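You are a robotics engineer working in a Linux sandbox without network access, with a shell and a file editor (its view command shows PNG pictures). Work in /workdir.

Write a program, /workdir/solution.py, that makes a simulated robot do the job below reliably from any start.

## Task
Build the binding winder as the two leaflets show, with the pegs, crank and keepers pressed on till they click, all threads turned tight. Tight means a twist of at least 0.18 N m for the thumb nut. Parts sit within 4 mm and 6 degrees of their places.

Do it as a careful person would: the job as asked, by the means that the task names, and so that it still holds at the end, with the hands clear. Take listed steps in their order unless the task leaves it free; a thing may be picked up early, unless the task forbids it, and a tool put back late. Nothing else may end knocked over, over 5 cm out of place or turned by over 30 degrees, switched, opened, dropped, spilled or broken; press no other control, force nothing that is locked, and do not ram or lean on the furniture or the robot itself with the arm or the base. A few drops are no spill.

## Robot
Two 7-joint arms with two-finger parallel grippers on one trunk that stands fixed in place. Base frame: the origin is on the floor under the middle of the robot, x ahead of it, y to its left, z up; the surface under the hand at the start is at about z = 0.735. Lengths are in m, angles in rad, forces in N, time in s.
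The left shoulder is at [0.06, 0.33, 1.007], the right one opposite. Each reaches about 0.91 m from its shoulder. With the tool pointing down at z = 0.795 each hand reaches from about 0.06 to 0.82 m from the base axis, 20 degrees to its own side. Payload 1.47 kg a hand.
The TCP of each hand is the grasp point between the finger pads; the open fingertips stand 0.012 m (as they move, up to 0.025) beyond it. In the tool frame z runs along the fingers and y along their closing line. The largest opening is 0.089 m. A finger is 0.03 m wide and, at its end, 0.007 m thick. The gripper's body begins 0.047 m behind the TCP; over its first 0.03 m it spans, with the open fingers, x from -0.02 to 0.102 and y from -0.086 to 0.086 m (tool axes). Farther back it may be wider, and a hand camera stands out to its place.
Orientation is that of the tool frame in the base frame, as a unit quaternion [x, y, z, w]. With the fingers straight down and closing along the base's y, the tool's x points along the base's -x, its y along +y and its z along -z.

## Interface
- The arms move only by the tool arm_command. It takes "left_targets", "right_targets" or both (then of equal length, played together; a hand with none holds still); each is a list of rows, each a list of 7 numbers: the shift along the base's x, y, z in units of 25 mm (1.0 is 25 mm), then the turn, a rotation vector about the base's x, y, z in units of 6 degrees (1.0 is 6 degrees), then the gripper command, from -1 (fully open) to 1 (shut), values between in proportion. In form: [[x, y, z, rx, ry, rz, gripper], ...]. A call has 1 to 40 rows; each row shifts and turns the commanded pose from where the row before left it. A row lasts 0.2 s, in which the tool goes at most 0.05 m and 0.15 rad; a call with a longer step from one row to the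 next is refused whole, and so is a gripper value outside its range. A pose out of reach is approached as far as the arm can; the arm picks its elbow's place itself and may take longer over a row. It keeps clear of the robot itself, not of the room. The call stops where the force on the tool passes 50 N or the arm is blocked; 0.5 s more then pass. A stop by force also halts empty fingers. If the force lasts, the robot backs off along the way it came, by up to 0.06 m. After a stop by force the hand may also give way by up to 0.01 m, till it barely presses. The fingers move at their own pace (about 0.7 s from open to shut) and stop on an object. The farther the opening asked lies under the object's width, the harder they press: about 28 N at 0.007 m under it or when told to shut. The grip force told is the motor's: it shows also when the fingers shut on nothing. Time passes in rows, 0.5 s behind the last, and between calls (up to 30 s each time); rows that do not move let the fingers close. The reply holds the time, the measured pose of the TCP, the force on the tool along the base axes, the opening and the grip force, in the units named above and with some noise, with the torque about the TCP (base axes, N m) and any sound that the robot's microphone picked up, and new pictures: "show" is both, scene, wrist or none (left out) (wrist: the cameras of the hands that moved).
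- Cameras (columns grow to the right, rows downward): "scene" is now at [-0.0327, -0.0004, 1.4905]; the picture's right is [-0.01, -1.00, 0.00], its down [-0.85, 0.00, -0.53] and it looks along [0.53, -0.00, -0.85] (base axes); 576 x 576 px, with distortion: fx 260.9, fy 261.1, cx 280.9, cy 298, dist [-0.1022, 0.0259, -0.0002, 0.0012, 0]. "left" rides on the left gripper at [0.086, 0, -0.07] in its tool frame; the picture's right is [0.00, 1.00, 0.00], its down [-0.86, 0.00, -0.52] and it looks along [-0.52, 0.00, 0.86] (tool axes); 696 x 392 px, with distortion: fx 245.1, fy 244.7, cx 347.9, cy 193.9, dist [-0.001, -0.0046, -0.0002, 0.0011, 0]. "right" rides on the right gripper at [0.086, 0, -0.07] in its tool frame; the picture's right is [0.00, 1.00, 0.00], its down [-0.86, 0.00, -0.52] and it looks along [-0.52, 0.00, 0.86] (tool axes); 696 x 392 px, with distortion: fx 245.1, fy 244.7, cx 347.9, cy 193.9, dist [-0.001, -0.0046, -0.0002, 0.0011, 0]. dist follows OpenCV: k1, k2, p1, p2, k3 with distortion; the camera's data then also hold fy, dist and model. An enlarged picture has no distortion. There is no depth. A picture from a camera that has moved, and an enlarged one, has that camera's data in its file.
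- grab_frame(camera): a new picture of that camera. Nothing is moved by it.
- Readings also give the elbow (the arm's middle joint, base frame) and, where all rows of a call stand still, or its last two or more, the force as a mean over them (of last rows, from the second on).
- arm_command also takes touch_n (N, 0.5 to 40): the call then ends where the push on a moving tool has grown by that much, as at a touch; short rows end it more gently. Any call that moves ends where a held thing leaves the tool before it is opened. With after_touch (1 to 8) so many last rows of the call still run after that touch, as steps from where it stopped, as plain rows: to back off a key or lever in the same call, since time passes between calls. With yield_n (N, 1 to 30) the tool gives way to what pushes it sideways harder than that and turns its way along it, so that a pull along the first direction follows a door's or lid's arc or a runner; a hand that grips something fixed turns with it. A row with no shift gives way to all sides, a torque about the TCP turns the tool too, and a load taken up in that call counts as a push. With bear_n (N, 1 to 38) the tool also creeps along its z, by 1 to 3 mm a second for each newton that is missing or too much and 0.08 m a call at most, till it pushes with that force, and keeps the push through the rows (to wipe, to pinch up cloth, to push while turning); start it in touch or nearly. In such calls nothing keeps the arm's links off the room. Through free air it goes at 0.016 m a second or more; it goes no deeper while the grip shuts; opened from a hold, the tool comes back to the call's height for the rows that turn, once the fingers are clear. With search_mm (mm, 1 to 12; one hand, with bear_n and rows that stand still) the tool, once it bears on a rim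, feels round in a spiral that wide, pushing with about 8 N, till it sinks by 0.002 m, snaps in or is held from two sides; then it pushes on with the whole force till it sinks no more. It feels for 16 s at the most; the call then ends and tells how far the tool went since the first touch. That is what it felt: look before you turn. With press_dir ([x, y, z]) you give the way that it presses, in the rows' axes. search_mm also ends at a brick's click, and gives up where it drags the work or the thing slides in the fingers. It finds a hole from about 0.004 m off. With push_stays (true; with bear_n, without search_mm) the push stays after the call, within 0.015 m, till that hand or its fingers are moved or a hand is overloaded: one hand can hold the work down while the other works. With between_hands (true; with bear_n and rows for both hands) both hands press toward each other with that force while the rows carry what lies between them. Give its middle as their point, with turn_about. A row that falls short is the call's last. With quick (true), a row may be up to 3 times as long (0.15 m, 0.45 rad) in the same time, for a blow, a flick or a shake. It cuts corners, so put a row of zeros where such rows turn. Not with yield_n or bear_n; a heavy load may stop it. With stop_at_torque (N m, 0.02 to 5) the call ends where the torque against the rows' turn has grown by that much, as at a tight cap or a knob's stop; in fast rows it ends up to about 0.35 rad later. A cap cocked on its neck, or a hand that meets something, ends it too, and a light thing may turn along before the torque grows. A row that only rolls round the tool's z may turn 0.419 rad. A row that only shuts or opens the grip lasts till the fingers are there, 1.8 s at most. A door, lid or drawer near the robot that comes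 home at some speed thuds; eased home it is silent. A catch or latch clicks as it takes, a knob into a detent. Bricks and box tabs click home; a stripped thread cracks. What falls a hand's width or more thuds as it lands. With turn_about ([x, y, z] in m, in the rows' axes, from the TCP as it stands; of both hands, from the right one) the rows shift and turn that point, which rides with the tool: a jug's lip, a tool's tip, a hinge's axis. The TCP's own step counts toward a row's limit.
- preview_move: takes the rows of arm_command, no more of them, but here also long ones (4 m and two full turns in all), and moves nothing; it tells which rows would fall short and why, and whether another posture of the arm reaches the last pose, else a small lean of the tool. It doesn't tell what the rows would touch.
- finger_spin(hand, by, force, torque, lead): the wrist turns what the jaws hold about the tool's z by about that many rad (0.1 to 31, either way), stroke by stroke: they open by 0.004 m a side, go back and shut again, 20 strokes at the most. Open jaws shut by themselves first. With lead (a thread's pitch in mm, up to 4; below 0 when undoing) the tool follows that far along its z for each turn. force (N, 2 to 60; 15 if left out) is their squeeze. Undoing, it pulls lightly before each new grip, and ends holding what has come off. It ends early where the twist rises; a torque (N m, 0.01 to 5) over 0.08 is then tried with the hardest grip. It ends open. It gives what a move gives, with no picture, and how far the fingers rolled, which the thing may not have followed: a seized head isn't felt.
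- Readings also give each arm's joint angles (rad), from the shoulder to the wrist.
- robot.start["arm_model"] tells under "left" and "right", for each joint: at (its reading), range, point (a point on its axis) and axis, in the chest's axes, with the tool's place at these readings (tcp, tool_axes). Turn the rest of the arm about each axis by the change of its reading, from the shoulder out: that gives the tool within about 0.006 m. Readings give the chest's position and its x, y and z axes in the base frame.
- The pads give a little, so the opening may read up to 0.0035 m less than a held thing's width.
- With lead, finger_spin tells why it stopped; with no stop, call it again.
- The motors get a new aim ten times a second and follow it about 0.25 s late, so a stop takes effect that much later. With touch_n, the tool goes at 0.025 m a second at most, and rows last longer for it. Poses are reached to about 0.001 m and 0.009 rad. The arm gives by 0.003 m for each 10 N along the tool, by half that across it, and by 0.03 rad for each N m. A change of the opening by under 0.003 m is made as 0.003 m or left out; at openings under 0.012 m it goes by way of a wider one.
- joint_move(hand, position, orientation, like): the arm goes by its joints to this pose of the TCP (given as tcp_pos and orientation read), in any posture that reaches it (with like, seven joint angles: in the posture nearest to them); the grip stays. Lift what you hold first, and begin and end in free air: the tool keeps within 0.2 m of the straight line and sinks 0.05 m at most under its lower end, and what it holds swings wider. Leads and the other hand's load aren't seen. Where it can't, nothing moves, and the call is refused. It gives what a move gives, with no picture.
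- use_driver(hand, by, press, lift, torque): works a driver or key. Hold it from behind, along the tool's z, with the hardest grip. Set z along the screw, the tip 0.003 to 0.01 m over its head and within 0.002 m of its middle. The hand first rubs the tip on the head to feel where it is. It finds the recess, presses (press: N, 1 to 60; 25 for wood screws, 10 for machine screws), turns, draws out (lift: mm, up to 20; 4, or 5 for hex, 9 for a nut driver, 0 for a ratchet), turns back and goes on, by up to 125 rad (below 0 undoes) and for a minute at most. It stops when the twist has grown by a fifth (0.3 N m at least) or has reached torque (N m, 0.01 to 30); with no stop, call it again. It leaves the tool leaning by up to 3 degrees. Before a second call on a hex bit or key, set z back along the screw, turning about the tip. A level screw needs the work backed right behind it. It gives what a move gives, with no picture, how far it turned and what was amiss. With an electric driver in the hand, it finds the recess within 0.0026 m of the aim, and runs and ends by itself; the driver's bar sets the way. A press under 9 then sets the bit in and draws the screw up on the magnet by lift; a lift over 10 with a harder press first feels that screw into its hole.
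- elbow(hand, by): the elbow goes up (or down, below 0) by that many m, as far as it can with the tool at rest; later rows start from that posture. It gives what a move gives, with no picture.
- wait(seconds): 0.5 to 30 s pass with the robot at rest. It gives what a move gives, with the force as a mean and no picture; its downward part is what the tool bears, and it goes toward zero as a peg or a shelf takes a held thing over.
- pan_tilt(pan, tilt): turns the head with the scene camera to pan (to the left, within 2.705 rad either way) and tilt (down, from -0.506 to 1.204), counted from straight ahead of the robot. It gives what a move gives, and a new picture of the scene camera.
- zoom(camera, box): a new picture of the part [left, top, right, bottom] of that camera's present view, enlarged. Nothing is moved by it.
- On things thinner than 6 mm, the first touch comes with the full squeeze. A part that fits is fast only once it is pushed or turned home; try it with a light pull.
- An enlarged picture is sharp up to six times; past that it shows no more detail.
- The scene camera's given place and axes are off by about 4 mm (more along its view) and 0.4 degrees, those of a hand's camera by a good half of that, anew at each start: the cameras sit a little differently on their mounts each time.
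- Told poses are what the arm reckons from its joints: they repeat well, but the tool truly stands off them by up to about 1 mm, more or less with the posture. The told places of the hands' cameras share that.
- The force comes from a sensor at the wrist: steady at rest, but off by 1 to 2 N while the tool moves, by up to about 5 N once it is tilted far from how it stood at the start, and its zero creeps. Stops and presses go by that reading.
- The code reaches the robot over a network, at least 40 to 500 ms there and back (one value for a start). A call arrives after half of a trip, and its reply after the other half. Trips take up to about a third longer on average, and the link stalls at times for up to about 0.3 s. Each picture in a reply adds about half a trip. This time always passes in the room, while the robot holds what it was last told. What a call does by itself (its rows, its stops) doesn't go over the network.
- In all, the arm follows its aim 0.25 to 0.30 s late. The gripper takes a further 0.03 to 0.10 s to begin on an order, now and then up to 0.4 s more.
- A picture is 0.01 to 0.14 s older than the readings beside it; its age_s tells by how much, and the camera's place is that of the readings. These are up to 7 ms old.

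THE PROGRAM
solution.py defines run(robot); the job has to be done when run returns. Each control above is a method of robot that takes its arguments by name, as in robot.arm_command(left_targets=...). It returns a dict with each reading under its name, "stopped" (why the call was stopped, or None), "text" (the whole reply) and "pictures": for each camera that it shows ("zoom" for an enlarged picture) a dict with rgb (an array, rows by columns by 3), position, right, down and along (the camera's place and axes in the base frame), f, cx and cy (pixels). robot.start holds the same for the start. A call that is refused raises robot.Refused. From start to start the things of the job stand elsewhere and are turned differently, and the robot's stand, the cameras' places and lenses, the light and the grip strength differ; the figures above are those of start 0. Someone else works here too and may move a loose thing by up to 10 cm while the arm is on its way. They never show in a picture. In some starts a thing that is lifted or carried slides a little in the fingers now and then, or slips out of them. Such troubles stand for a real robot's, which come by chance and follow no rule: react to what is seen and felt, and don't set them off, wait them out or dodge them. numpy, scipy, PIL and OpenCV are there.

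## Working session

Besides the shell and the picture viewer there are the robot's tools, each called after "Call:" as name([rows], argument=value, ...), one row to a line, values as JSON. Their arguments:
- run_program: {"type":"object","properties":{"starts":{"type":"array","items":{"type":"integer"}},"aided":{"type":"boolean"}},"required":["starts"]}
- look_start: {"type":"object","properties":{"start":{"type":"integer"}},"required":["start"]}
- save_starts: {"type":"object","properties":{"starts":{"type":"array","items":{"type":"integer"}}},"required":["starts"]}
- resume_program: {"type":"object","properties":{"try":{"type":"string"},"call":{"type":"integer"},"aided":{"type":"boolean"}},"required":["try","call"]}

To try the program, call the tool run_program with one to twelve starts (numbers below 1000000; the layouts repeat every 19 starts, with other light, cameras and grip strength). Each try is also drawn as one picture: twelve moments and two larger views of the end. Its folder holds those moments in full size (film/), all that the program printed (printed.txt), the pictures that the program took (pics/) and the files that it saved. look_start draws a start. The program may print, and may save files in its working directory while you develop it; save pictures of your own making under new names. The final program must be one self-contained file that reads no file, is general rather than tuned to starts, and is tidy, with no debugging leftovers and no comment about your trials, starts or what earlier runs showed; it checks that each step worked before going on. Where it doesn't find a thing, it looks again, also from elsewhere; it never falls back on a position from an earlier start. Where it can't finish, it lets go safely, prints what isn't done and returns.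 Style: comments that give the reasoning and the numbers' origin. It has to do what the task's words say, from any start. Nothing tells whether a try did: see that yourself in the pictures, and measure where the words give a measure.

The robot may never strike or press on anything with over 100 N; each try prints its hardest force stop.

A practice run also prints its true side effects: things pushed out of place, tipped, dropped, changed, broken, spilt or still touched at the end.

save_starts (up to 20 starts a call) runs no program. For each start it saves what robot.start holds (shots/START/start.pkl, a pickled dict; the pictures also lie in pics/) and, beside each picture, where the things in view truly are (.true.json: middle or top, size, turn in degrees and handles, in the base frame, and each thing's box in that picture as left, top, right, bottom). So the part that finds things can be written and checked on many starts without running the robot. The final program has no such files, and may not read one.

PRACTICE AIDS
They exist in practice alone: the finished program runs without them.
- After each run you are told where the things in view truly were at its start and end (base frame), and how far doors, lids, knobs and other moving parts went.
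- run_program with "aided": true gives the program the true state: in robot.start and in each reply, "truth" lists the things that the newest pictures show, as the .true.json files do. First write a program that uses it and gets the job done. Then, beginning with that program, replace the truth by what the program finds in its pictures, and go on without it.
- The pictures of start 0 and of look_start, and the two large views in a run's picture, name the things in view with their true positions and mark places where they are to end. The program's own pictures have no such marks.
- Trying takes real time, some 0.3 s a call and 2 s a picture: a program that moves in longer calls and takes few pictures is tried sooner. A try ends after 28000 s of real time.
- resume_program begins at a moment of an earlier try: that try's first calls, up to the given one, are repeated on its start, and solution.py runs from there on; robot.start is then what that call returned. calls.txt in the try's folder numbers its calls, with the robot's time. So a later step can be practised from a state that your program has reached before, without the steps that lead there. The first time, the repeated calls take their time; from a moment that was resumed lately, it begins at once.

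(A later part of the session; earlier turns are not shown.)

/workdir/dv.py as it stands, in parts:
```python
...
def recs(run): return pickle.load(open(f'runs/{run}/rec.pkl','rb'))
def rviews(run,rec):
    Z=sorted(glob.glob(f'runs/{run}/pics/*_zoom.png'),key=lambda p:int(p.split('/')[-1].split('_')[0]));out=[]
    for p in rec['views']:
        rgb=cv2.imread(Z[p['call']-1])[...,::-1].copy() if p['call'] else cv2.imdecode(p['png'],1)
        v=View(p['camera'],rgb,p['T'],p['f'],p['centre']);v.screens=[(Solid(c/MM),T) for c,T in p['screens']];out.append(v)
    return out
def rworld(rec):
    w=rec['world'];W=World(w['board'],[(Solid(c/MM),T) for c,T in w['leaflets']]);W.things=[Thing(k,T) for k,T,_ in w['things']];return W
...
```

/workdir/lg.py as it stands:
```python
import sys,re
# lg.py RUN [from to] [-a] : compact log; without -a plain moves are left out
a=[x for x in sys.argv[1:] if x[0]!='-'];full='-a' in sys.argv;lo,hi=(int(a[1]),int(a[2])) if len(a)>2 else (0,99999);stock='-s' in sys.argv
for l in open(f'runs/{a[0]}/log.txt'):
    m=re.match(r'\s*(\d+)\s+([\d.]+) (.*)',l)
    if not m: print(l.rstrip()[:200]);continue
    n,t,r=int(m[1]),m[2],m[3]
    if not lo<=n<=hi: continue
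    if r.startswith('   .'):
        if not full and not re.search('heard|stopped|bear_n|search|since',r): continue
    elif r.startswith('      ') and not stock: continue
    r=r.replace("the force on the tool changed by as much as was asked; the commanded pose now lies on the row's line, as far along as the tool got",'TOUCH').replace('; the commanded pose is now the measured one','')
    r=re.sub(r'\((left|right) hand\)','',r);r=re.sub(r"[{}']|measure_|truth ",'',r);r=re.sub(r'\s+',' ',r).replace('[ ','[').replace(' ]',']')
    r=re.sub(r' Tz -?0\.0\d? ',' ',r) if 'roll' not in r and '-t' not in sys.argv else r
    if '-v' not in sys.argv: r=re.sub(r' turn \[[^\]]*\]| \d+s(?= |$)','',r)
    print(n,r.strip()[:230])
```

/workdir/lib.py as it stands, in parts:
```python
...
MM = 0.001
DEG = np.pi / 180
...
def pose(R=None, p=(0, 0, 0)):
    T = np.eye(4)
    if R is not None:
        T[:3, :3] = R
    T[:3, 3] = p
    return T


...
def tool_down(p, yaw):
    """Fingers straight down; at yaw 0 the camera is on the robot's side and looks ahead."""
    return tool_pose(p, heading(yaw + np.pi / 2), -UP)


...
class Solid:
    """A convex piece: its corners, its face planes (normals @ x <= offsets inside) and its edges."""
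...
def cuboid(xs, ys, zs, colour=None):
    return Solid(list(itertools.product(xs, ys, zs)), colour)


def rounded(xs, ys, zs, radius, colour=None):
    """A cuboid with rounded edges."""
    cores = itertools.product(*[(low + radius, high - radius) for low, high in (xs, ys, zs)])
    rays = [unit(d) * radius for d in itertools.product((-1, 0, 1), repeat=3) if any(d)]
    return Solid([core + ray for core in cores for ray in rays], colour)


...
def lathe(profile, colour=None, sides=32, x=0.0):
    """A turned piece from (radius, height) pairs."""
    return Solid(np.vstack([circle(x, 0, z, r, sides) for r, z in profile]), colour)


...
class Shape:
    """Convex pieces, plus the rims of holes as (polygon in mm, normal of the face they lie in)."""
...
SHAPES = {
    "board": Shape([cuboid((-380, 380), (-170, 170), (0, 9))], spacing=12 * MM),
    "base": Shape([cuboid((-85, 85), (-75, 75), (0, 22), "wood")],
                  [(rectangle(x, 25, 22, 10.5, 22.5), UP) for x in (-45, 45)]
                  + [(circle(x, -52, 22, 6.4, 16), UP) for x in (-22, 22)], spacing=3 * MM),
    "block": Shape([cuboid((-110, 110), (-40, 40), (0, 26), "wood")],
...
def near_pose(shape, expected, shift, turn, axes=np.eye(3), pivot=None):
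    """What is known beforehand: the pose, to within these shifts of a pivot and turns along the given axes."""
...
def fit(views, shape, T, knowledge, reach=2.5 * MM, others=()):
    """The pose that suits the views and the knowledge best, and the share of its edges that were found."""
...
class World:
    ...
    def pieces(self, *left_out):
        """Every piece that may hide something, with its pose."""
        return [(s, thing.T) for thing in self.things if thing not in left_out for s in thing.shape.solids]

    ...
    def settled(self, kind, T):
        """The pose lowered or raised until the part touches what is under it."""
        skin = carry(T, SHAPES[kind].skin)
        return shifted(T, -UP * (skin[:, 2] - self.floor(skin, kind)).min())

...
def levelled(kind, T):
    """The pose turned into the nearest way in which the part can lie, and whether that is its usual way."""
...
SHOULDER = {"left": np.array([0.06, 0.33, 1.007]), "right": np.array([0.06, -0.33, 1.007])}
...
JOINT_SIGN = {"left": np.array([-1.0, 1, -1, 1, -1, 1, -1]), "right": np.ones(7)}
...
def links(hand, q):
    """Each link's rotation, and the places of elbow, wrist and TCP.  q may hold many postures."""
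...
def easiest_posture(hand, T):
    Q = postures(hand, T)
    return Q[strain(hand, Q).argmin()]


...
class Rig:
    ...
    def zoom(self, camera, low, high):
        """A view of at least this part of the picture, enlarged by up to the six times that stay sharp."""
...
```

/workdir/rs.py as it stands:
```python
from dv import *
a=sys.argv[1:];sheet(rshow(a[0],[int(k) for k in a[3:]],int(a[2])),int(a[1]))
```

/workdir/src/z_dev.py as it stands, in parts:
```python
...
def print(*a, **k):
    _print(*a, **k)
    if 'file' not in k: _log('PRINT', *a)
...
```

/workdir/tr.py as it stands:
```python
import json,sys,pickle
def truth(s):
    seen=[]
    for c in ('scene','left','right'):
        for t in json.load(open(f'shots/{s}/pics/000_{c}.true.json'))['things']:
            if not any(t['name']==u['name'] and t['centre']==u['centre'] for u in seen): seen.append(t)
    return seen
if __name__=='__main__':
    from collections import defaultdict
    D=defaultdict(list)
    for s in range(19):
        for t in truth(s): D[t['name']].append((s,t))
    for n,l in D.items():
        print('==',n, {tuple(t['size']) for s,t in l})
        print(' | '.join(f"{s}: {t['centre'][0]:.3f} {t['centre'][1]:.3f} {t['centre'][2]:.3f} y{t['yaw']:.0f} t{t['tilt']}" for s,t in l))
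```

View /workdir/runs/014_start3/film.png

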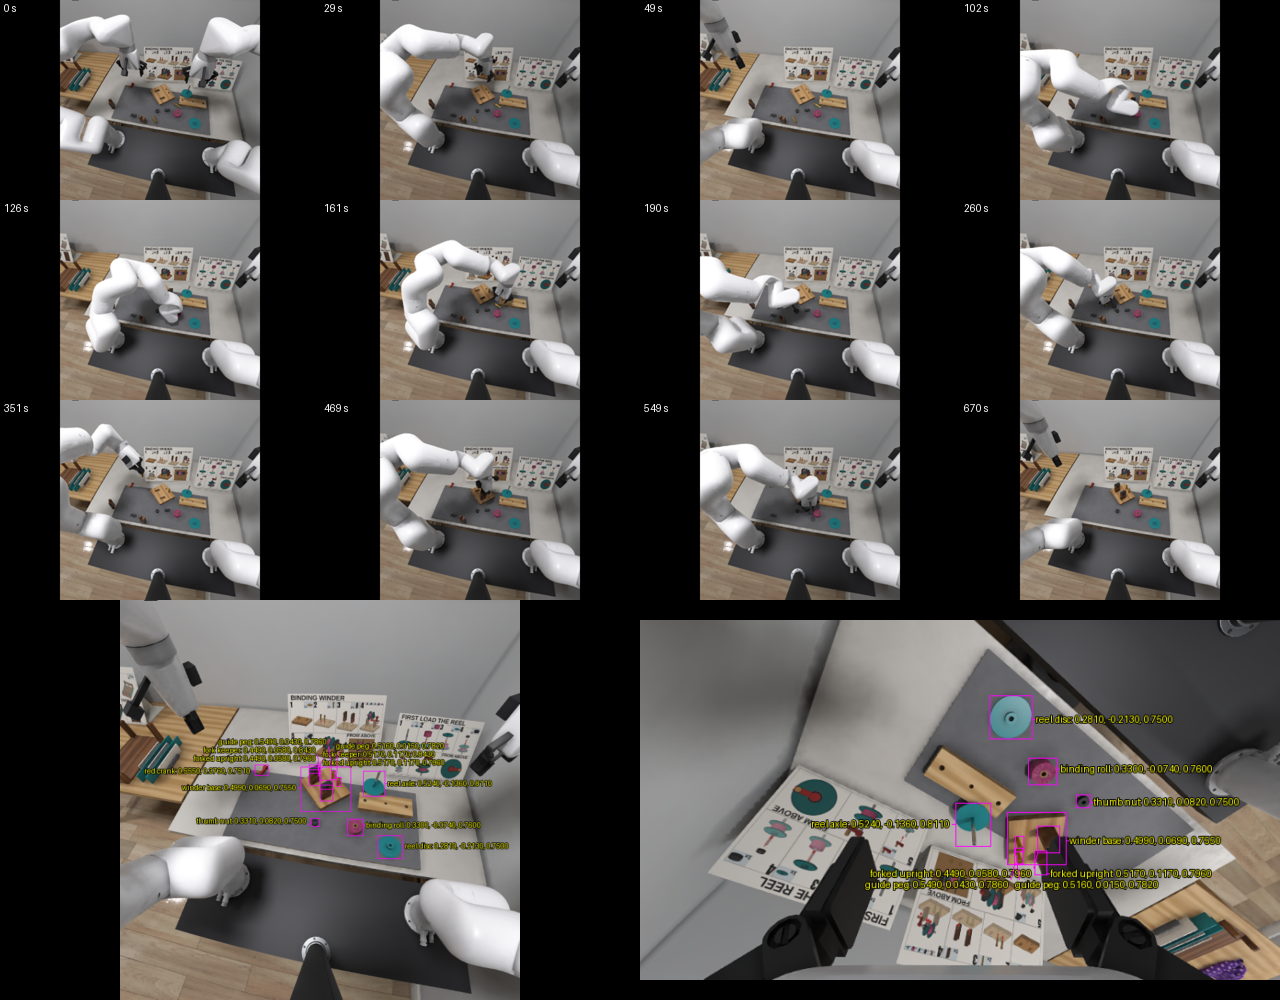

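```bash
cd /workdir
sed -n 103,107p runs/014_start0/calls.txt; cat > solution.py <<'E'
import numpy as np
np.set_printoptions(precision=1,suppress=True)
def run(robot):
    def cmd(d,n=2,**k):
        r=robot.arm_command(left_targets=[[*(np.array(d)/25),0,0,0,1]]+[[0,0,0,0,0,0,1]]*n,**k)
        ex=[l for l in r['text'].split('\n') if l.startswith(('heard','stopped','the '))]
        print(np.array(d),np.array(r['left_tcp_pos'])*1000,r['left_force'],*ex);return r
    r=cmd([0,0,0]);F0=np.array(r['left_force']);F=F0*0
    for k in range(14):
        r=cmd([0.15*F[0],0.15*F[1],-1.2]);F=np.array(r['left_force'])-F0
        if 'snap' in r['text'] or F[2]>38: break
    cmd([0,0,0]);cmd([0,0,30])
E
python3 rs.py 014_start0 5 330 34 35 45 46 52 54 57 62 65
```

```text
103 168.1 s arm_command
104 169.1 s arm_command
105 170.8 s arm_command
106 172.6 s arm_command
107 174.3 s arm_command
```

View /workdir/v/a.png

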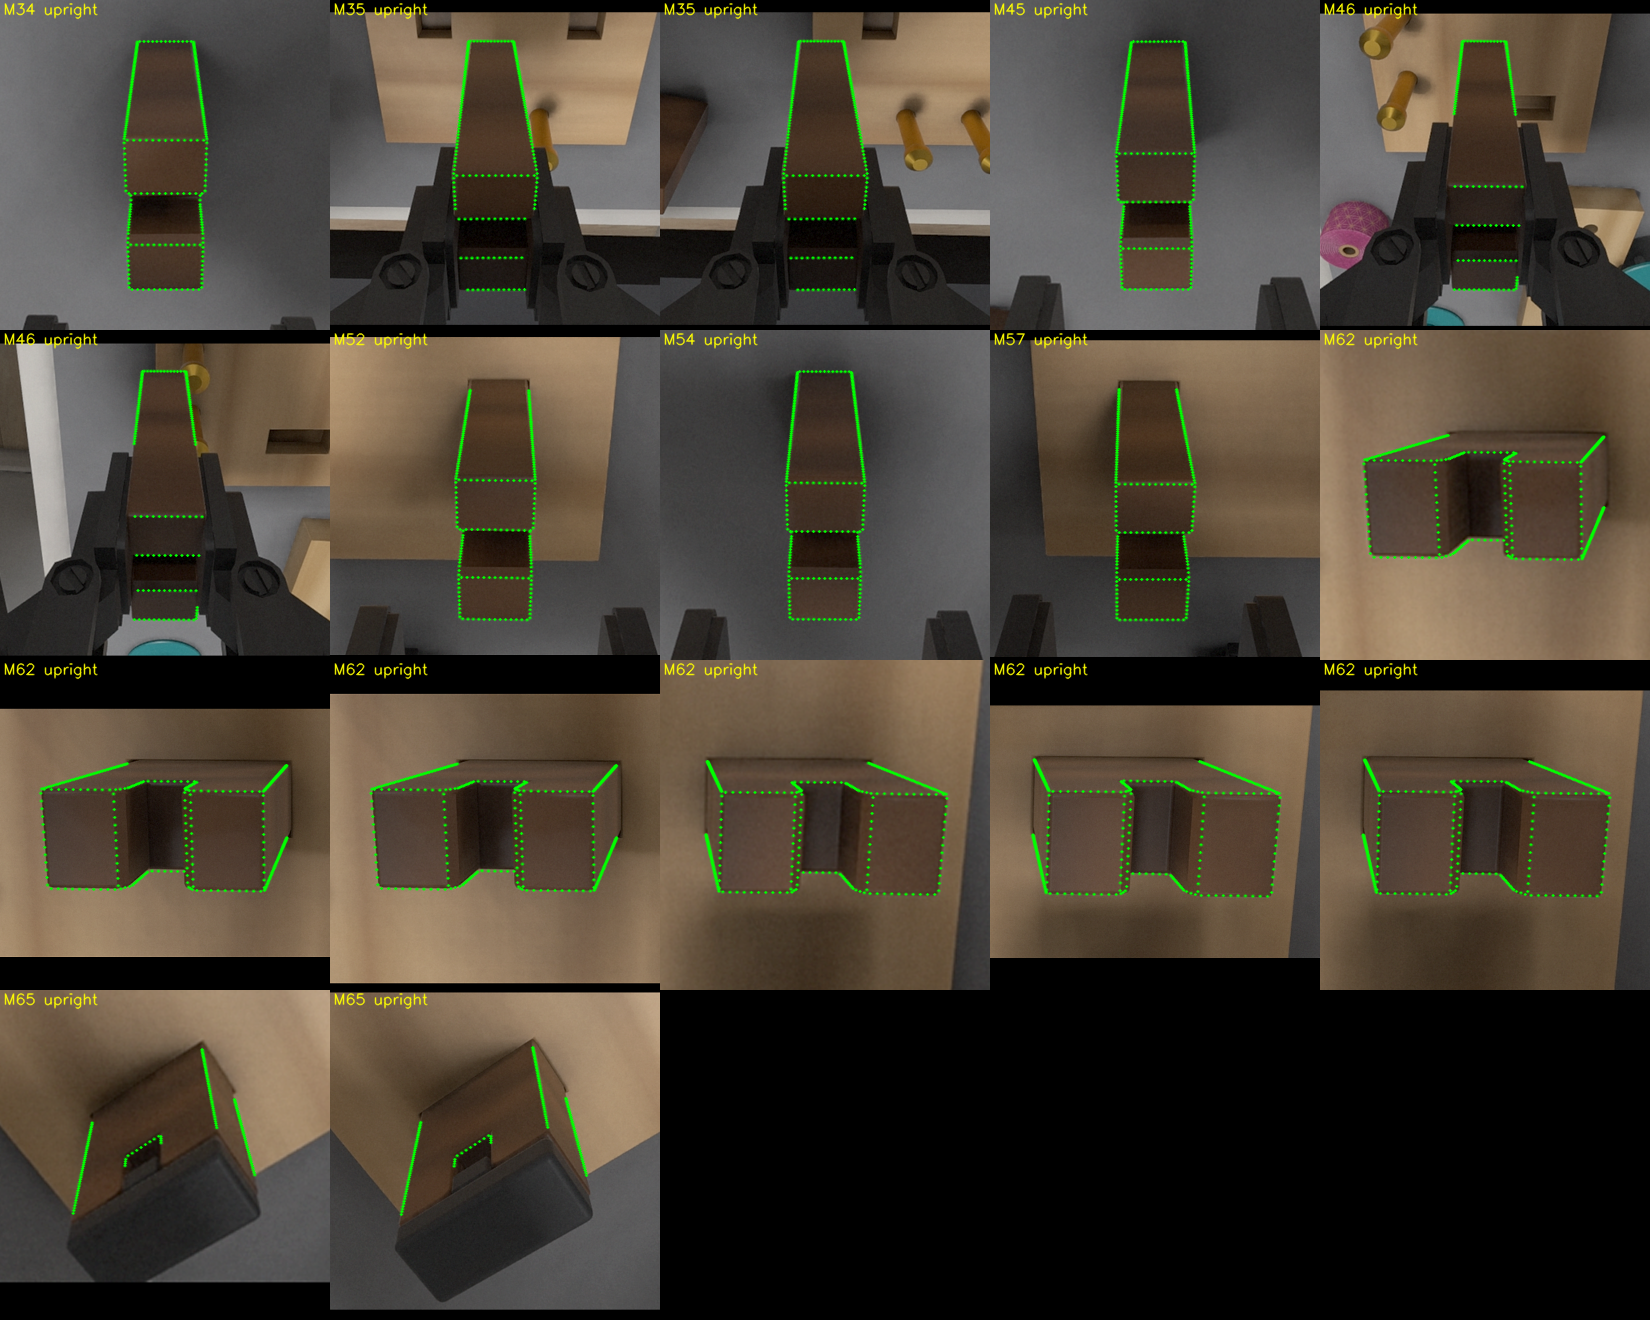

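Call:
resume_program(try="014_start0", call=105, aided=true)

```text
start 0: the program ran to its end; ended at 191 s after 17 calls; force stops 0; side effects: none; picture: runs/015_start0/film.png
truly, at the start (base frame, m): winder base middle [0.428, -0.008, 0.755], turned -89.0 degrees; forked upright middle [0.433, 0.302, 0.79], turned 48.0 degrees; forked upright middle [0.366, 0.176, 0.79], turned 169.0 degrees; reel axle middle [0.588, -0.231, 0.811], turned -82.0 degrees; binding roll middle [0.31, -0.2, 0.76], turned 142.0 degrees; reel disc middle [0.375, -0.38, 0.75], turned 143.0 degrees; fork keeper middle [0.56, 0.011, 0.754], turned -176.0 degrees; guide peg middle [0.596, 0.158, 0.75], turned -131.0 degrees; fork keeper middle [0.283, 0.298, 0.754], turned -27.0 degrees; guide peg middle [0.464, -0.333, 0.751], turned -25.0 degrees; thumb nut middle [0.477, 0.435, 0.741], turned -158.0 degrees; red crank middle [0.527, 0.196, 0.753], turned -135.0 degrees; winder project board middle [0.438, -0.008, 0.739], turned -89.0 degrees; spindle rest block middle [0.517, -0.246, 0.757], turned -89.0 degrees; leaflet middle [0.767, 0.128, 0.868], turned -84.0 degrees; reel leaflet middle [0.791, -0.398, 0.855], turned -91.0 degrees
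truly, at the end (base frame, m): winder base middle [0.428, -0.008, 0.755], turned -89.0 degrees; forked upright middle [0.433, 0.302, 0.79], turned 48.0 degrees; forked upright middle [0.366, 0.176, 0.79], turned 169.0 degrees; reel axle middle [0.588, -0.231, 0.811], turned -82.0 degrees; binding roll middle [0.31, -0.2, 0.76], turned 142.0 degrees; reel disc middle [0.375, -0.38, 0.75], turned 143.0 degrees; fork keeper middle [0.56, 0.011, 0.754], turned -176.0 degrees; guide peg middle [0.376, 0.013, 0.785], turned 96.0 degrees; fork keeper middle [0.283, 0.298, 0.754], turned -27.0 degrees; guide peg middle [0.465, -0.333, 0.751], turned -25.0 degrees; thumb nut middle [0.477, 0.435, 0.741], turned -158.0 degrees; red crank middle [0.527, 0.196, 0.753], turned -135.0 degrees; winder project board middle [0.438, -0.008, 0.739], turned -89.0 degrees; spindle rest block middle [0.517, -0.246, 0.757], turned -89.0 degrees; leaflet middle [0.767, 0.128, 0.868], turned -84.0 degrees
[0 0 0] [375.7  12.1 843. ] [0.3, 0.1, -0.1]
[ 0.   0.  -1.2] [375.8  12.  842.9] [0.3, 0.3, 2.5]
[ 0.   0.  -1.2] [376.   11.9 842.6] [-0.1, 0.8, 4.5]
[-0.1  0.1 -1.2] [376.3  11.9 842.6] [0.4, 0.1, 5.6]
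[ 0.   0.  -1.2] [377.   11.7 842.7] [-0.1, 0.4, 9.0]
[-0.1  0.  -1.2] [377.5  10.9 842.6] [-0.1, 0.7, 10.6]
[-0.1  0.1 -1.2] [377.7  10.5 842.6] [-0.3, 0.4, 12.2]
[-0.1  0.  -1.2] [377.9   9.9 842.4] [-0.5, 0.4, 13.7]
[-0.1  0.  -1.2] [377.9   9.8 842.2] [0.1, 0.1, 14.7]
[-0.   0.  -1.2] [378.    9.4 842. ] [-0.3, 0.2, 16.4]
[-0.1  0.  -1.2] [377.9   9.3 842. ] [-0.9, 0.8, 18.3]
[-0.2  0.1 -1.2] [377.9   9.3 841.9] [-2.1, 0.7, 20.5]
[-0.4  0.1 -1.2] [377.9   9.2 841.9] [-1.1, 1.1, 21.9]
[-0.2  0.1 -1.2] [377.9   9.2 841.9] [-1.7, 1.7, 24.2]
[-0.3  0.2 -1.2] [378.    9.  841.9] [-2.3, 2.4, 26.2]
[0 0 0] [378.    8.9 841.9] [-2.3, 2.2, 26.2]
[ 0  0 30] [373.8  13.1 855.5] [0.2, 0.1, -0.2]
```

```bash
cd /workdir; cat > solution.py <<'E'
import numpy as np
np.set_printoptions(precision=1,suppress=True)
def run(robot):
    def cmd(d,n=2,**k):
        r=robot.arm_command(left_targets=[[*(np.array(d)/25),0,0,0,1]]+[[0,0,0,0,0,0,1]]*n,**k)
        ex=[l for l in r['text'].split('\n') if l.startswith(('heard','stopped','the '))]
        print(np.array(d),np.array(r['left_tcp_pos'])*1000,r['left_force'],*ex);return r
    r=cmd([0,0,0]);F0=np.array(r['left_force']);F=F0*0
    for k in range(16):
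        r=cmd([-0.55+0.2*F[0],0.5+0.2*F[1],-2.4]);F=np.array(r['left_force'])-F0
        if 'snap' in r['text'] or F[2]>42: break
    cmd([0,0,0]);cmd([0,0,45])
    robot.zoom(camera='left',box=[232,130,464,260])
E
```

```text
(no output)
```

Call:
resume_program(try="014_start0", call=105, aided=true)

```text
start 0: the program ran to its end; ended at 182 s after 10 calls; force stops 0; side effects: none; picture: runs/016_start0/film.png
truly, at the start (base frame, m): winder base middle [0.428, -0.008, 0.755], turned -89.0 degrees; forked upright middle [0.433, 0.302, 0.79], turned 48.0 degrees; forked upright middle [0.366, 0.176, 0.79], turned 169.0 degrees; reel axle middle [0.588, -0.231, 0.811], turned -82.0 degrees; binding roll middle [0.31, -0.2, 0.76], turned 142.0 degrees; reel disc middle [0.375, -0.38, 0.75], turned 143.0 degrees; fork keeper middle [0.56, 0.011, 0.754], turned -176.0 degrees; guide peg middle [0.596, 0.158, 0.75], turned -131.0 degrees; fork keeper middle [0.283, 0.298, 0.754], turned -27.0 degrees; guide peg middle [0.464, -0.333, 0.751], turned -25.0 degrees; thumb nut middle [0.477, 0.435, 0.741], turned -158.0 degrees; red crank middle [0.527, 0.196, 0.753], turned -135.0 degrees; winder project board middle [0.438, -0.008, 0.739], turned -89.0 degrees; spindle rest block middle [0.517, -0.246, 0.757], turned -89.0 degrees; leaflet middle [0.767, 0.128, 0.868], turned -84.0 degrees; reel leaflet middle [0.791, -0.398, 0.855], turned -91.0 degrees
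truly, at the end (base frame, m): winder base middle [0.428, -0.008, 0.755], turned -89.0 degrees; forked upright middle [0.433, 0.302, 0.79], turned 48.0 degrees; forked upright middle [0.366, 0.176, 0.79], turned 169.0 degrees; reel axle middle [0.588, -0.231, 0.811], turned -82.0 degrees; binding roll middle [0.31, -0.2, 0.76], turned 142.0 degrees; reel disc middle [0.375, -0.38, 0.75], turned 143.0 degrees; fork keeper middle [0.56, 0.011, 0.754], turned -176.0 degrees; guide peg middle [0.376, 0.014, 0.782], turned 96.0 degrees; fork keeper middle [0.283, 0.298, 0.754], turned -27.0 degrees; guide peg middle [0.464, -0.333, 0.751], turned -25.0 degrees; thumb nut middle [0.477, 0.435, 0.741], turned -158.0 degrees; red crank middle [0.527, 0.196, 0.753], turned -135.0 degrees; winder project board middle [0.438, -0.008, 0.739], turned -89.0 degrees; spindle rest block middle [0.517, -0.246, 0.757], turned -89.0 degrees; leaflet middle [0.767, 0.128, 0.868], turned -84.0 degrees
[0 0 0] [375.7  12.1 843. ] [0.3, 0.1, -0.1]
[-0.6  0.5 -2.4] [375.9  12.2 842.9] [0.8, -0.2, 2.6]
[-0.5  0.4 -2.4] [376.5  11.9 842.7] [-0.1, 0.7, 7.8]
[-0.6  0.6 -2.4] [376.9  11.6 842.6] [0.0, 0.5, 10.7]
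[-0.6  0.6 -2.4] [376.2  11.4 842.2] [0.1, 0.4, 13.5]
[-0.6  0.6 -2.4] [376.1  11.6 841.5] [0.0, 0.6, 16.4]
[-0.6  0.6 -2.4] [375.2  12.4 837.7] [-0.2, 0.2, 14.8] heard: snap
[0 0 0] [375.   12.6 837.6] [-0.4, 0.4, 14.7]
[ 0  0 45] [372.   16.  873.4] [0.2, 0.1, -0.2]
```

```bash
cd /workdir; sed -n 1,96p src/b_shapes.py; cat src/h_grips.py
```

```text
# ---------------------------------------------------------------------------------------------
# Solid models
# ---------------------------------------------------------------------------------------------

class Solid:
    """A convex piece: its corners, its face planes (normals @ x <= offsets inside) and its edges."""

    def __init__(self, corners_mm, colour=None):
        corners = np.asarray(corners_mm, float) * MM
        hull = ConvexHull(corners)
        self.corners, self.colour = corners[hull.vertices], colour
        _, first = np.unique(np.round(hull.equations, 5) + 0.0, axis=0, return_index=True)
        self.normals, self.offsets = hull.equations[first, :3], -hull.equations[first, 3]
        self.centre = (corners.min(0) + corners.max(0)) / 2
        self.radius = np.linalg.norm(corners - self.centre, axis=1).max()
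        face, k = np.nonzero(hull.neighbors > np.arange(len(hull.simplices))[:, None])
        one, two = hull.equations[face, :3], hull.equations[hull.neighbors[face, k], :3]
        ends = corners[hull.simplices[face, (k + 1) % 3]], corners[hull.simplices[face, (k + 2) % 3]]
        self.edges = np.hstack([*ends, one, two])[(one * two).sum(1) < 0.99999]

    def gap(self, points):
        """Distance of points from the piece (a little short near edges), below zero inside."""
        return (points @ self.normals.T - self.offsets).max(-1)

    def hides(self, eye, points, skin):
        """Which points the piece, grown by skin, hides from the eye."""
        rate = (points - eye) @ self.normals.T
        room = self.offsets + skin - self.normals @ eye
        t = room / np.where(np.abs(rate) < 1e-12, 1e-12, rate)
        enter = np.where(rate < -1e-12, t, 0).max(1)
        leave = np.where(rate > -1e-12, t, 1).min(1)
        return enter < np.minimum(leave, 1)


def cuboid(xs, ys, zs, colour=None):
    return Solid(list(itertools.product(xs, ys, zs)), colour)


def rounded(xs, ys, zs, radius, colour=None):
    """A cuboid with rounded edges."""
    cores = itertools.product(*[(low + radius, high - radius) for low, high in (xs, ys, zs)])
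    rays = [unit(d) * radius for d in itertools.product((-1, 0, 1), repeat=3) if any(d)]
    return Solid([core + ray for core in cores for ray in rays], colour)


def circle(x, y, z, radius, sides=32):
    a = np.arange(sides) * 2 * np.pi / sides
    return np.c_[x + radius * np.cos(a), y + radius * np.sin(a), np.full(sides, float(z))]


def lathe(profile, colour=None, sides=32, x=0.0):
    """A turned piece from (radius, height) pairs."""
    return Solid(np.vstack([circle(x, 0, z, r, sides) for r, z in profile]), colour)


def rectangle(x, y, z, half_x, half_y):
    return np.array([[x + a * half_x, y + b * half_y, z] for a, b in ((-1, -1), (1, -1), (1, 1), (-1, 1))], float)


def along_edges(edges, spacing):
    """Evenly spaced points on edges, each with the row of its edge."""
    lengths = np.linalg.norm(edges[:, 3:6] - edges[:, :3], axis=1)
    counts = np.maximum(1, np.round(lengths / spacing)).astype(int)
    index = np.repeat(np.arange(len(edges)), counts)
    share = (np.arange(len(index)) - np.repeat(np.cumsum(counts) - counts, counts) + 0.5) / counts[index]
    rows = edges[index]
    return rows[:, :3] + (rows[:, 3:6] - rows[:, :3]) * share[:, None], rows


class Shape:
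    """Convex pieces, plus the rims of holes as (polygon in mm, normal of the face they lie in)."""

    def __init__(self, solids, rims=(), spacing=1.5 * MM):
        self.solids, self.rims, self.spacing = list(solids), list(rims), spacing
        self.corners = np.vstack([s.corners for s in self.solids])
        self.centre = (self.corners.min(0) + self.corners.max(0)) / 2
        self.radius = np.linalg.norm(self.corners - self.centre, axis=1).max()
        points, rows = [], []
        for solid in self.solids:
            p, r = along_edges(solid.edges, spacing)
            # Where two pieces meet there is no edge to be seen.
            outer = np.ones(len(p), bool)
            for other in self.solids:
                if other is not solid:
                    outer &= other.gap(p) > 0.05 * MM
            points.append(p[outer])
            rows.append(r[outer])
        on_solid = sum(map(len, points))
        for polygon, normal in self.rims:
            start = polygon * MM
            p, r = along_edges(np.hstack([start, np.roll(start, 1, 0), np.tile(normal, (len(start), 2))]), spacing)
            points.append(p)
            rows.append(r)
        self.points, rows = np.vstack(points), np.vstack(rows)


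# ---------------------------------------------------------------------------------------------
# Grips
# ---------------------------------------------------------------------------------------------

def patch(xs, ys, zs):
    """Points a millimetre apart in a box."""
    return np.stack(np.meshgrid(*[np.arange(low, high + 0.5) for low, high in (xs, ys, zs)]), -1).reshape(-1, 3) * MM


ON_AXIS = (0, 0)
# How a part can be pinched: the closing line, the width (mm), and where the pads can bear, midway between them.
PINCHES = {
    "axle": [(EY, 10, patch(ON_AXIS, ON_AXIS, (100, 132)))],
    "roll": [(EY, 56, patch(ON_AXIS, ON_AXIS, (1, 31)))],
    "disc": [(EY, 25, patch(ON_AXIS, ON_AXIS, (6, 13)))],
    "nut": [(heading(15 * DEG), 30, patch(ON_AXIS, ON_AXIS, (1, 12)))],
    "crank": [(EX, 57, patch((17.5, 17.5), ON_AXIS, (1, 13))), (EY, 22, patch(ON_AXIS, ON_AXIS, (1, 16))),
              (UP, 17, patch((-7, 7), (-7, 7), (8.5, 8.5)))],
    "peg": [(EY, 12, patch(ON_AXIS, ON_AXIS, (20, 49))), (EY, 12, patch(ON_AXIS, ON_AXIS, (2, 16))),
            (UP, 63, patch((-2, 2), (-2, 2), (31.5, 31.5)))],
    "upright": [(EY, 44, patch((-10, 10), ON_AXIS, (40, 92))), (EX, 20, patch(ON_AXIS, (-22, 22), (40, 92)))],
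    "keeper": [(EY, 44, patch((-8, 8), ON_AXIS, (11, 19))), (EX, 20, patch(ON_AXIS, (-20, 20), (11, 19)))],
    "reel": [(EY, 22, patch(ON_AXIS, ON_AXIS, (121, 136))),
             (UP, 42, np.vstack([circle(0, 0, 53, r, 72) for r in range(17, 45, 3)]) * MM)],
}
PAD_HALF_WIDTH, PAD_LENGTH = 14.5 * MM, 36 * MM
STAND_OFF = 0.08                # the hand comes in and leaves along its fingers, over this length


class Grips:
    """Ways to hold a kind of part, as (tool's pose in the part, width, cost, key shared by grips turned alike)."""

    def __init__(self, kind, grips, proven=False):
        self.kind, self.proven = kind, proven
        self.poses, self.widths, self.costs, self.keys = (np.array(column) for column in zip(*grips))
        self.tested = {}

    def clears(self, g, opening):
        """Whether the fingers get round the part at this opening, and close with only the pads touching it."""
        if not self.proven and (g, opening) not in self.tested:
            skin = carry(inverse(self.poses[g]), SHAPES[self.kind].skin) - UP * MM
            self.tested[g, opening] = gripper(self.widths[g] + 3 * MM).gap(skin, MM) > 0.4 * MM and all(
                gripper(opening).gap(skin + UP * back * MM, MM) > 0.4 * MM for back in (0, 12, 25, 45))
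        return self.proven or self.tested[g, opening]

    def lowest(self, poses):
        """Height of the gripper's lowest corner, for each grip and each of the part's poses."""
        heights = self.poses[:, :3, 3] @ poses[:, 2, :3].T + poses[:, 2, 3]
        for key in np.unique(self.keys):
            alike = self.keys == key
            hull = gripper(self.widths[alike][0])
            heights[alike] += (hull.corners @ self.poses[alike][0, :3, :3].T @ poses[:, 2, :3].T
                               - hull.corner_margins[:, None]).min(0)
        return heights


@functools.lru_cache(maxsize=None)
def grips_for(kind):
    """All grips: from every 15 degrees round the closing line, at several depths and sideways shifts."""
    grips, keys = [], itertools.count()
    for closing, width, points in PINCHES[kind]:
        first = EX if closing is UP else -UP
        for angle, flip in itertools.product(np.arange(24) * 15 * DEG, (1,) if kind in ROUND else (1, -1)):
            R, key = tool_pose((0, 0, 0), closing * flip, rot(closing * angle) @ first)[:3, :3], next(keys)
            local = points @ R
            start = np.array([local[:, 0].mean(), local[0, 1], local[:, 2].min()])
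            for shift, depth in itertools.product((0, -6, 6, -11, 11), (3, 4.5, 6, 7.5, 9, 11, 14, 18, 23, 29)):
                tip = start + np.array([shift, 0, depth]) * MM
                across, behind = local[:, 0] - tip[0], tip[2] - local[:, 2]
                held = (np.abs(across) < PAD_HALF_WIDTH) & (behind > 0) & (behind < PAD_LENGTH)
                if held.sum() < 5 or behind[held].max() < 2.5 * MM:
                    continue
                # A hold is good if it is spread out, lies in the middle of the pads and is not just at their tips.
                spread = np.sqrt(12 * (across[held].var() + behind[held].var()))
                cost = 8 * MM / spread + 0.6 * (across[held].mean() / PAD_HALF_WIDTH) ** 2 + 2 * MM / behind[held].max()
                grips.append((pose(R, R @ (tip - UP * fingertip(width * MM))), width * MM, cost, key))
    return Grips(kind, grips)


def equivalents(kind, T, taking, seated):
    """The poses that are as good as T.  A round part's two ends are told apart when it is taken."""
    spins = [spin(a * 15 * DEG) for a in range(24 if kind in ROUND or (seated and kind == "crank") else 1)]
    twins = TWINS.get(kind, []) if taking or kind not in ROUND else []
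    return [T @ twin @ S for twin in [np.eye(4), *twins] for S in spins]


# ---------------------------------------------------------------------------------------------
# Planning how a part gets from one place to another
# ---------------------------------------------------------------------------------------------

FAIR_COST = 6.0                 # easy transfers cost under 3; over this the arm is strained or the room is tight


class Seat:
    """A part's place on its carrier.  It goes on along the carrier's z, touching over the last travel mm;
    it may be let go up to drop mm short, where the fingers have no room to go on."""

    def __init__(self, kind, carrier, offset, travel, drop=0):
        self.kind, self.carrier, self.offset, self.travel, self.drop = kind, carrier, offset, travel * MM, drop * MM

    @property
    def T(self):
        return self.carrier.T @ self.offset

    @property
    def axis(self):
        return self.carrier.T[:3, 2]


class Reach:
    """How a hand gets to a part's place: the tool's poses on the way, and the posture to begin in."""

    def __init__(self, site, g, v, opening, path, q, cost):
        self.hand, self.seat, self.grip, self.width = site.hand, site.seat, site.grips.poses[g], site.grips.widths[g]
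        self.part, self.short, self.care = site.poses[v], site.shorts[v], site.room.care
        self.opening, self.path, self.q, self.cost = opening, path, q, cost


class Site:
    """A place where one hand takes a part or leaves it, and which of the grips can be used there."""

    def __init__(self, room, hand, grips, T, taking, seat=None, near=None):
        self.room, self.hand, self.grips, self.taking, self.seat, self.near = room, hand, grips, taking, seat, near
        self.rise = seat.axis * (seat.travel + 0.035) if seat else UP * 0.06
        poses = equivalents(grips.kind, T, taking, seat is not None)
        shorts = [0, seat.drop] if seat and seat.drop and not taking else [0]
        self.poses = np.array([shifted(P, unit(self.rise) * short) for short in shorts for P in poses])
        self.shorts = np.repeat(shorts, len(poses))
        self.rough = self.rough_costs(min(BOARD_Z, carry(T, SHAPES[grips.kind].corners)[:, 2].min()))
        self.found, self.out_of_reach = {}, set()

    def rough_costs(self, floor):
        """For every grip and pose: best with the fingers down, the camera looking down and the wrist well in reach."""
        tools = self.poses[None] @ self.grips.poses[:, None]
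        tilt = np.arccos(np.clip(-tools[..., 2, 2], -1, 1))
        sight = np.arccos(np.clip(-tools[..., 2, :3] @ unit(UP * 0.02 - CAMERA_MOUNT[:3, 3]), -1, 1))
        stretch = np.linalg.norm(tools[..., :3, 3] - WRIST[2] * tools[..., :3, 2] - SHOULDER[self.hand], axis=-1)
        costs = 0.4 * tilt ** 2 + 3 * np.maximum(0, sight - 55 * DEG) ** 2 + 40 * np.maximum(0, stretch - 0.55) ** 2 \
            + 40 * np.maximum(0, 0.3 - stretch) ** 2 + 40 * self.shorts
        if self.seat:
            # Seen from straight behind, a part hides its own leading end.
            costs += 10 * np.maximum(0, 20 * DEG - sight) ** 2
        if self.near is not None:
            turn = np.einsum("...ij,ij", tools[..., :3, :3], tool_at(self.hand, self.near)[:3, :3])
            costs += 3 * (3 - turn)
        return np.where((tilt < 97 * DEG) & (stretch < 0.71) & (self.grips.lowest(self.poses) > floor + self.room.care * MM), costs, np.inf)

    def reach(self, g, v):
        room, grips = self.room, self.grips
        T, width = self.poses[v] @ grips.poses[g], grips.widths[g]
        floor = room.floor_gap(gripper(width), T)
        if floor < (0.1 + 0.9 * room.care) * MM or (grips.keys[g], v) in self.out_of_reach:
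            return None
        way_in = [shifted(T, -T[:3, 2] * back) for back in (0, 0.02, 0.045, STAND_OFF)]
        way_up = [shifted(T, self.rise * share) for share in (0.2, 0.5, 1)]
        for spare, penalty in ((16 * MM, 0), (7 * MM, 0.5)):
            opening = min(width + spare, FULL_OPENING)
            gap = room.way_gap([(gripper(opening), P) for P in way_in] + [(gripper(width), P) for P in way_up])
            if gap > 0 and grips.clears(g, opening):
                break
        else:
            return None
        path = [way_in[-1], T, way_up[-1]] if self.taking else [way_up[-1], T, way_in[-1]]
        posture = room.posture(self.hand, path, self.near)
        if posture is None:
            self.out_of_reach.add((grips.keys[g], v))
            return None
        cost = self.rough[g, v] + penalty + 4 * MM / gap - 0.4 + 0.5 * MM / floor + 0.6 * posture[1]
        return Reach(self, g, v, opening, path, posture[0], cost)

    def best(self, g):
        """The best reach with this grip, or None."""
        if g not in self.found:
            order = [v for v in np.argsort(self.rough[g]) if np.isfinite(self.rough[g, v])]
            # Neighbouring turns are much alike: after the very best, every third is looked at first.
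            order = order[:2] + order[2::3] + order[3::3] + order[4::3]
            reaches = itertools.islice(filter(None, (self.reach(g, v) for v in order)), 6)
            self.found[g] = min(reaches, key=lambda reach: reach.cost, default=None)
        return self.found[g]


def best_pair(take, leave, limit=np.inf, patience=30):
    """The cheapest grip that serves at both sites, as (cost, reach to take, reach to leave); None if none is under the limit."""
    grips, best, tried = take.grips, None, dict.fromkeys(take.grips.keys, 0)
    bounds = grips.costs + take.rough.min(1) + leave.rough.min(1)
    for g in np.argsort(bounds):
        if bounds[g] >= limit or not patience:
            break
        if tried[grips.keys[g]] < 3 and grips.clears(g, min(grips.widths[g] + 16 * MM, FULL_OPENING)) \
                and take.best(g) and leave.best(g):
            patience -= 1
            tried[grips.keys[g]] += 1
            cost = grips.costs[g] + take.best(g).cost + leave.best(g).cost
            if cost < limit:
                best, limit = (cost, take.best(g), leave.best(g)), cost
    return best


def free_spots(world, thing, count):
    """Places on the board with room for the thing, well apart, the roomiest near the middle first."""
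    grid = carry(world.board, patch((-33, 33), (-12, 12), (0.9, 0.9)) * 10)
    others = np.vstack([carry(other.T, other.shape.skin[::5]) for other in world.things if other is not thing]
                       + [carry(T, along_edges(solid.edges, 0.02)[0]) for solid, T in world.leaflets])
    room = cKDTree(others[:, :2]).query(grid[:, :2])[0] - thing.shape.radius
    edge = (np.array([0.38, 0.17]) - np.abs(carry(inverse(world.board), grid)[:, :2])).min(1) - thing.shape.radius
    merit = np.where((room > 0.015) & (edge > 0), np.minimum(room, 0.07) - 0.15 * np.linalg.norm(
        grid[:, :2] - (0.42, 0), axis=1), -np.inf)
    spots = []
    while len(spots) < count and np.isfinite(merit.max()):
        spots.append(grid[merit.argmax()])
        merit[np.linalg.norm(grid - spots[-1], axis=1) < 0.1] = -np.inf
    return spots


def stopovers(world, thing, spots=4):
    """Poses in which a part can be set down on its way."""
    shape, kind = thing.shape, thing.kind
    # Where it can, a part is set down the way up in which it is to go on; a peg or the axle would topple.
    ups = {"peg": RESTS["peg"][:1], "axle": RESTS["axle"][1:], "crank": RESTS["crank"][:3], "reel": RESTS["reel"][:1],
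           "upright": RESTS["upright"][:2], "keeper": RESTS["keeper"]}.get(kind, RESTS[kind][:1])
    for spot, up in itertools.product(free_spots(world, thing, spots), ups):
        for yaw in range(0, 1 if kind in ROUND and up[2] > 0.99 else 360, 45):
            R = rot(UP * yaw * DEG) @ swing(up, UP)
            middle = R @ shape.centre
            yield pose(R, spot - (middle[0], middle[1], (shape.corners @ R[2]).min()))


def plan_transfer(world, thing, seat, rooms, origin=None):
    """How to take the thing next and where to leave it: on its seat if that goes well, or else at a stopover.

    rooms holds each hand's Room; origin is the seat that the thing is taken out of.
    """
    grips = grips_for(thing.kind)
    takes = {hand: Site(rooms[hand], hand, grips, thing.T, True, origin) for hand in HANDS}
    seats = {hand: Site(rooms[hand], hand, grips, seat.T, False, seat) for hand in HANDS}

    def cheapest(sites, targets, limit, patience):
        best = None
        for hand in HANDS:
            best = best_pair(sites[hand], targets[hand], best[0] if best else limit, patience) or best
        return best

    best = cheapest(takes, seats, np.inf, 30)
    if best and best[0] < FAIR_COST:
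        return best
    # A stopover counts by the dearer of its two legs, and has to be clearly better.
    limit, blind = best[0] - 1 if best else np.inf, []
    for T in stopovers(world, thing):
        first = cheapest(takes, {hand: Site(rooms[hand], hand, grips, T, False) for hand in HANDS}, limit, 3)
        if first:
            second = cheapest({hand: Site(rooms[hand], hand, grips, T, True) for hand in HANDS}, seats, limit, 3)
            if second:
                best, limit = first, max(first[0], second[0])
                if limit < FAIR_COST - 1:
                    break
            else:
                blind.append(first)
    # With no way in two legs, any stopover that turns the part over is a step forward.
    turning = [leg for leg in blind if angle_between(leg[2].part[2, :3], leg[1].part[2, :3]) > 30 * DEG]
    return best or min(turning or blind, key=lambda leg: leg[0], default=None)
```

```bash
cd /workdir; cat > tm.py <<'E'
from dv import *
# model tuning: free fit (loose z) of refind records; prints z bias
def samples(kind,runs):
    out=[]
    for run in runs:
        for r in recs(run):
            if r['name']=='refind' and r['kind']==kind and r['ok'] and r['views'][0]['camera']!='scene' and r['n']>35:
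                W=rworld(r);t=W.things.pop(r['index']);T=W.settled(kind,levelled(kind,r['after'])[0]);out.append((rviews(run,r),W,T,r['after']))
    return out
def test(name,shape,S):
    res=[]
    for V,W,T,A in S:
        T0=pose(T[:3,:3],A[:3,3]);P,sh=fit(V,shape,T0,near_pose(shape,T,.02,(.003,.003,.3)),1.5*MM,W.pieces());res.append(((P-T)[2,3]*1000,sh))
    res=np.array(res);print(name,'z',res[:,0].round(1),'share %.3f'%res[:,1].mean())
def upright(b,c,d,s=0):
    full=[(5.8,s),(22-b-s,s),(22-s,b+s),(22-s,92-b-s),(22-b-s,92-s),(c,92-s),(5.8,92-d)];side=[(5.8,b+s),(22-b-s,b+s),(22-b-s,92-b-s),(c+b,92-b-s),(5.8,92-d)]
    pr=lambda k:Solid([(x*(10-b-s),k*y,z) for x in(-1,1) for y,z in full]+[(x*(10-s),k*y,z) for x in(-1,1) for y,z in side],'brown')
    return Shape([pr(-1),pr(1),cuboid((-10+s,10-s),(-5.8,5.8),(s,71),'brown')])
if __name__=='__main__':
    R=['014_start0','014_start3']
    S=samples('upright',R)
    for a in((0,7.6,4),(0,8.6,4),(0,9.3,5),(0,8.6,4,.3),(0,8.8,4,.45),(.6,8.6,4),(1,8.6,4),(1.4,8.6,4)): test(a,upright(*a),S)
    S=samples('keeper',R)
    for r,s in((1.5,0),(2,0),(2.5,0),(1.5,.15)): test(('keeper',r,s),Shape([rounded((-10+s,10-s),(-22+s,22-s),(9.5,20-s),r,"black"),cuboid((-9.7,9.7),(-5.3,5.3),(0,10),"black")],spacing=MM),S)
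    S=samples('peg',R);test('peg',SHAPES['peg'],S)
    for L,r in((63.5,6),(64,6),(63,5.85),(64,5.85)): test(('peg',L,r),Shape([lathe([(r-1,0),(r,1),(r,L-12.5)],"gold",24),lathe([(r,L-12.5),(r+2,L-8),(r+2,L-4),(5.2,L-1.2),(2.5,L)],"gold",24)],spacing=MM),S)
E
OMP_NUM_THREADS=1 python3 tm.py
cat > t11.py <<'E'
from dv import *
def compl(hand,q,K):
    R,elbow,wrist,tcp=links(hand,q)
    axes=np.array([R[k][:,2-k%2] for k in range(7)])*JOINT_SIGN[hand][:,None]
    levers=tcp-np.array([SHOULDER[hand]]*3+[elbow,wrist,wrist,tcp]);J=np.hstack([np.cross(axes,levers),axes]).T
    return J/np.array(K)@J.T
import re
for hand,p in(('left',(.3757,.0121,.843)),):
  for yaw in (0,90,180,270):
    q=easiest_posture(hand,tool_down(p,yaw*DEG))
    for K in([500]*7,[750,750,500,500,500,400,400]):
        print(yaw,q,(compl(hand,q,K)@np.r_[0,0,-26,0,0,0])*1000)
E
python3 t11.py; python3 rs.py 014_start0 4 420 5 13 27 59
```

```text
(0, 7.6, 4) z [ -3.3  -3.5  -4.3 -11.5  -1.8] share 0.696
(0, 8.6, 4) z [ -3.5  -3.5  -3.9 -11.5  -1.5] share 0.646
(0, 9.3, 5) z [ -3.4  -3.4  -3.7 -11.4  -1.4] share 0.630
(0, 8.6, 4, 0.3) z [-0.1  0.6  0.1 -8.2  4.9] share 0.657
(0, 8.8, 4, 0.45) z [ 1.5  2.3  1.9 -6.6  6.8] share 0.710
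(0.6, 8.6, 4) z [ -2.   -2.4  -2.5 -10.2   0.5] share 0.646
(1, 8.6, 4) z [-1.2 -1.9 -2.4 -9.4  1.9] share 0.652
(1.4, 8.6, 4) z [-0.6 -1.  -1.5 -8.8  2.8] share 0.648
('keeper', 1.5, 0) z [-1.6 -1.8 -1.4 -0.7] share 0.812
('keeper', 2, 0) z [-0.4 -0.4 -0.2  0.5] share 0.788
('keeper', 2.5, 0) z [0.8 1.1 1.2 1.8] share 0.729
('keeper', 1.5, 0.15) z [0.3 0.2 0.1 0.6] share 0.818
peg z [-6.4 -1.2  1.4 -0.1 -1.2 -0.7  0.2 -1.4 -1.3 -1.8  0.5 -1.2] share 0.788
('peg', 63.5, 6) z [-6.1 -1.2  0.4 -1.  -2.  -0.7 -0.5 -1.9 -2.7 -2.3 -0.5 -1.9] share 0.787
('peg', 64, 6) z [-6.7 -2.1 -0.6 -2.  -2.8 -1.7 -1.4 -2.2 -4.  -2.  -1.5 -2.7] share 0.787
('peg', 63, 5.85) z [-4.5  0.8  2.   1.1  0.1  1.1  1.4  0.4 -1.2  0.4  1.2  0.2] share 0.786
('peg', 64, 5.85) z [-5.3 -0.9 -0.4 -0.8 -1.8 -1.5 -0.4 -1.3 -2.2 -0.8 -0.9 -0.9] share 0.771
0 [ 0.48  0.12  0.32  2.29 -0.05  0.73 -2.31] [ -9.76   8.5  -16.6   26.51  35.61   0.15]
0 [ 0.48  0.12  0.32  2.29 -0.05  0.73 -2.31] [ -8.85   8.12 -13.52  23.86  29.71   0.15]
90 [ 0.6   0.11  0.19  2.3  -0.03  0.73 -0.76] [ -9.69   8.89 -17.2   29.13  34.9    0.09]
90 [ 0.6   0.11  0.19  2.3  -0.03  0.73 -0.76] [ -8.82   8.36 -13.93  25.57  29.27   0.09]
180 [ 0.72  0.11  0.07  2.3  -0.01  0.73  0.8 ] [ -9.5    9.25 -17.54  31.59  33.5    0.03]
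180 [ 0.72  0.11  0.07  2.3  -0.01  0.73  0.8 ] [ -8.71   8.59 -14.15  27.18  28.37   0.03]
270 [ 0.54  0.12  0.25  2.29 -0.04  0.73  2.39] [ -9.74   8.7  -16.94  27.87  35.33   0.12]
270 [ 0.54  0.12  0.25  2.29 -0.04  0.73  2.39] [ -8.84   8.25 -13.75  24.75  29.54   0.12]
```

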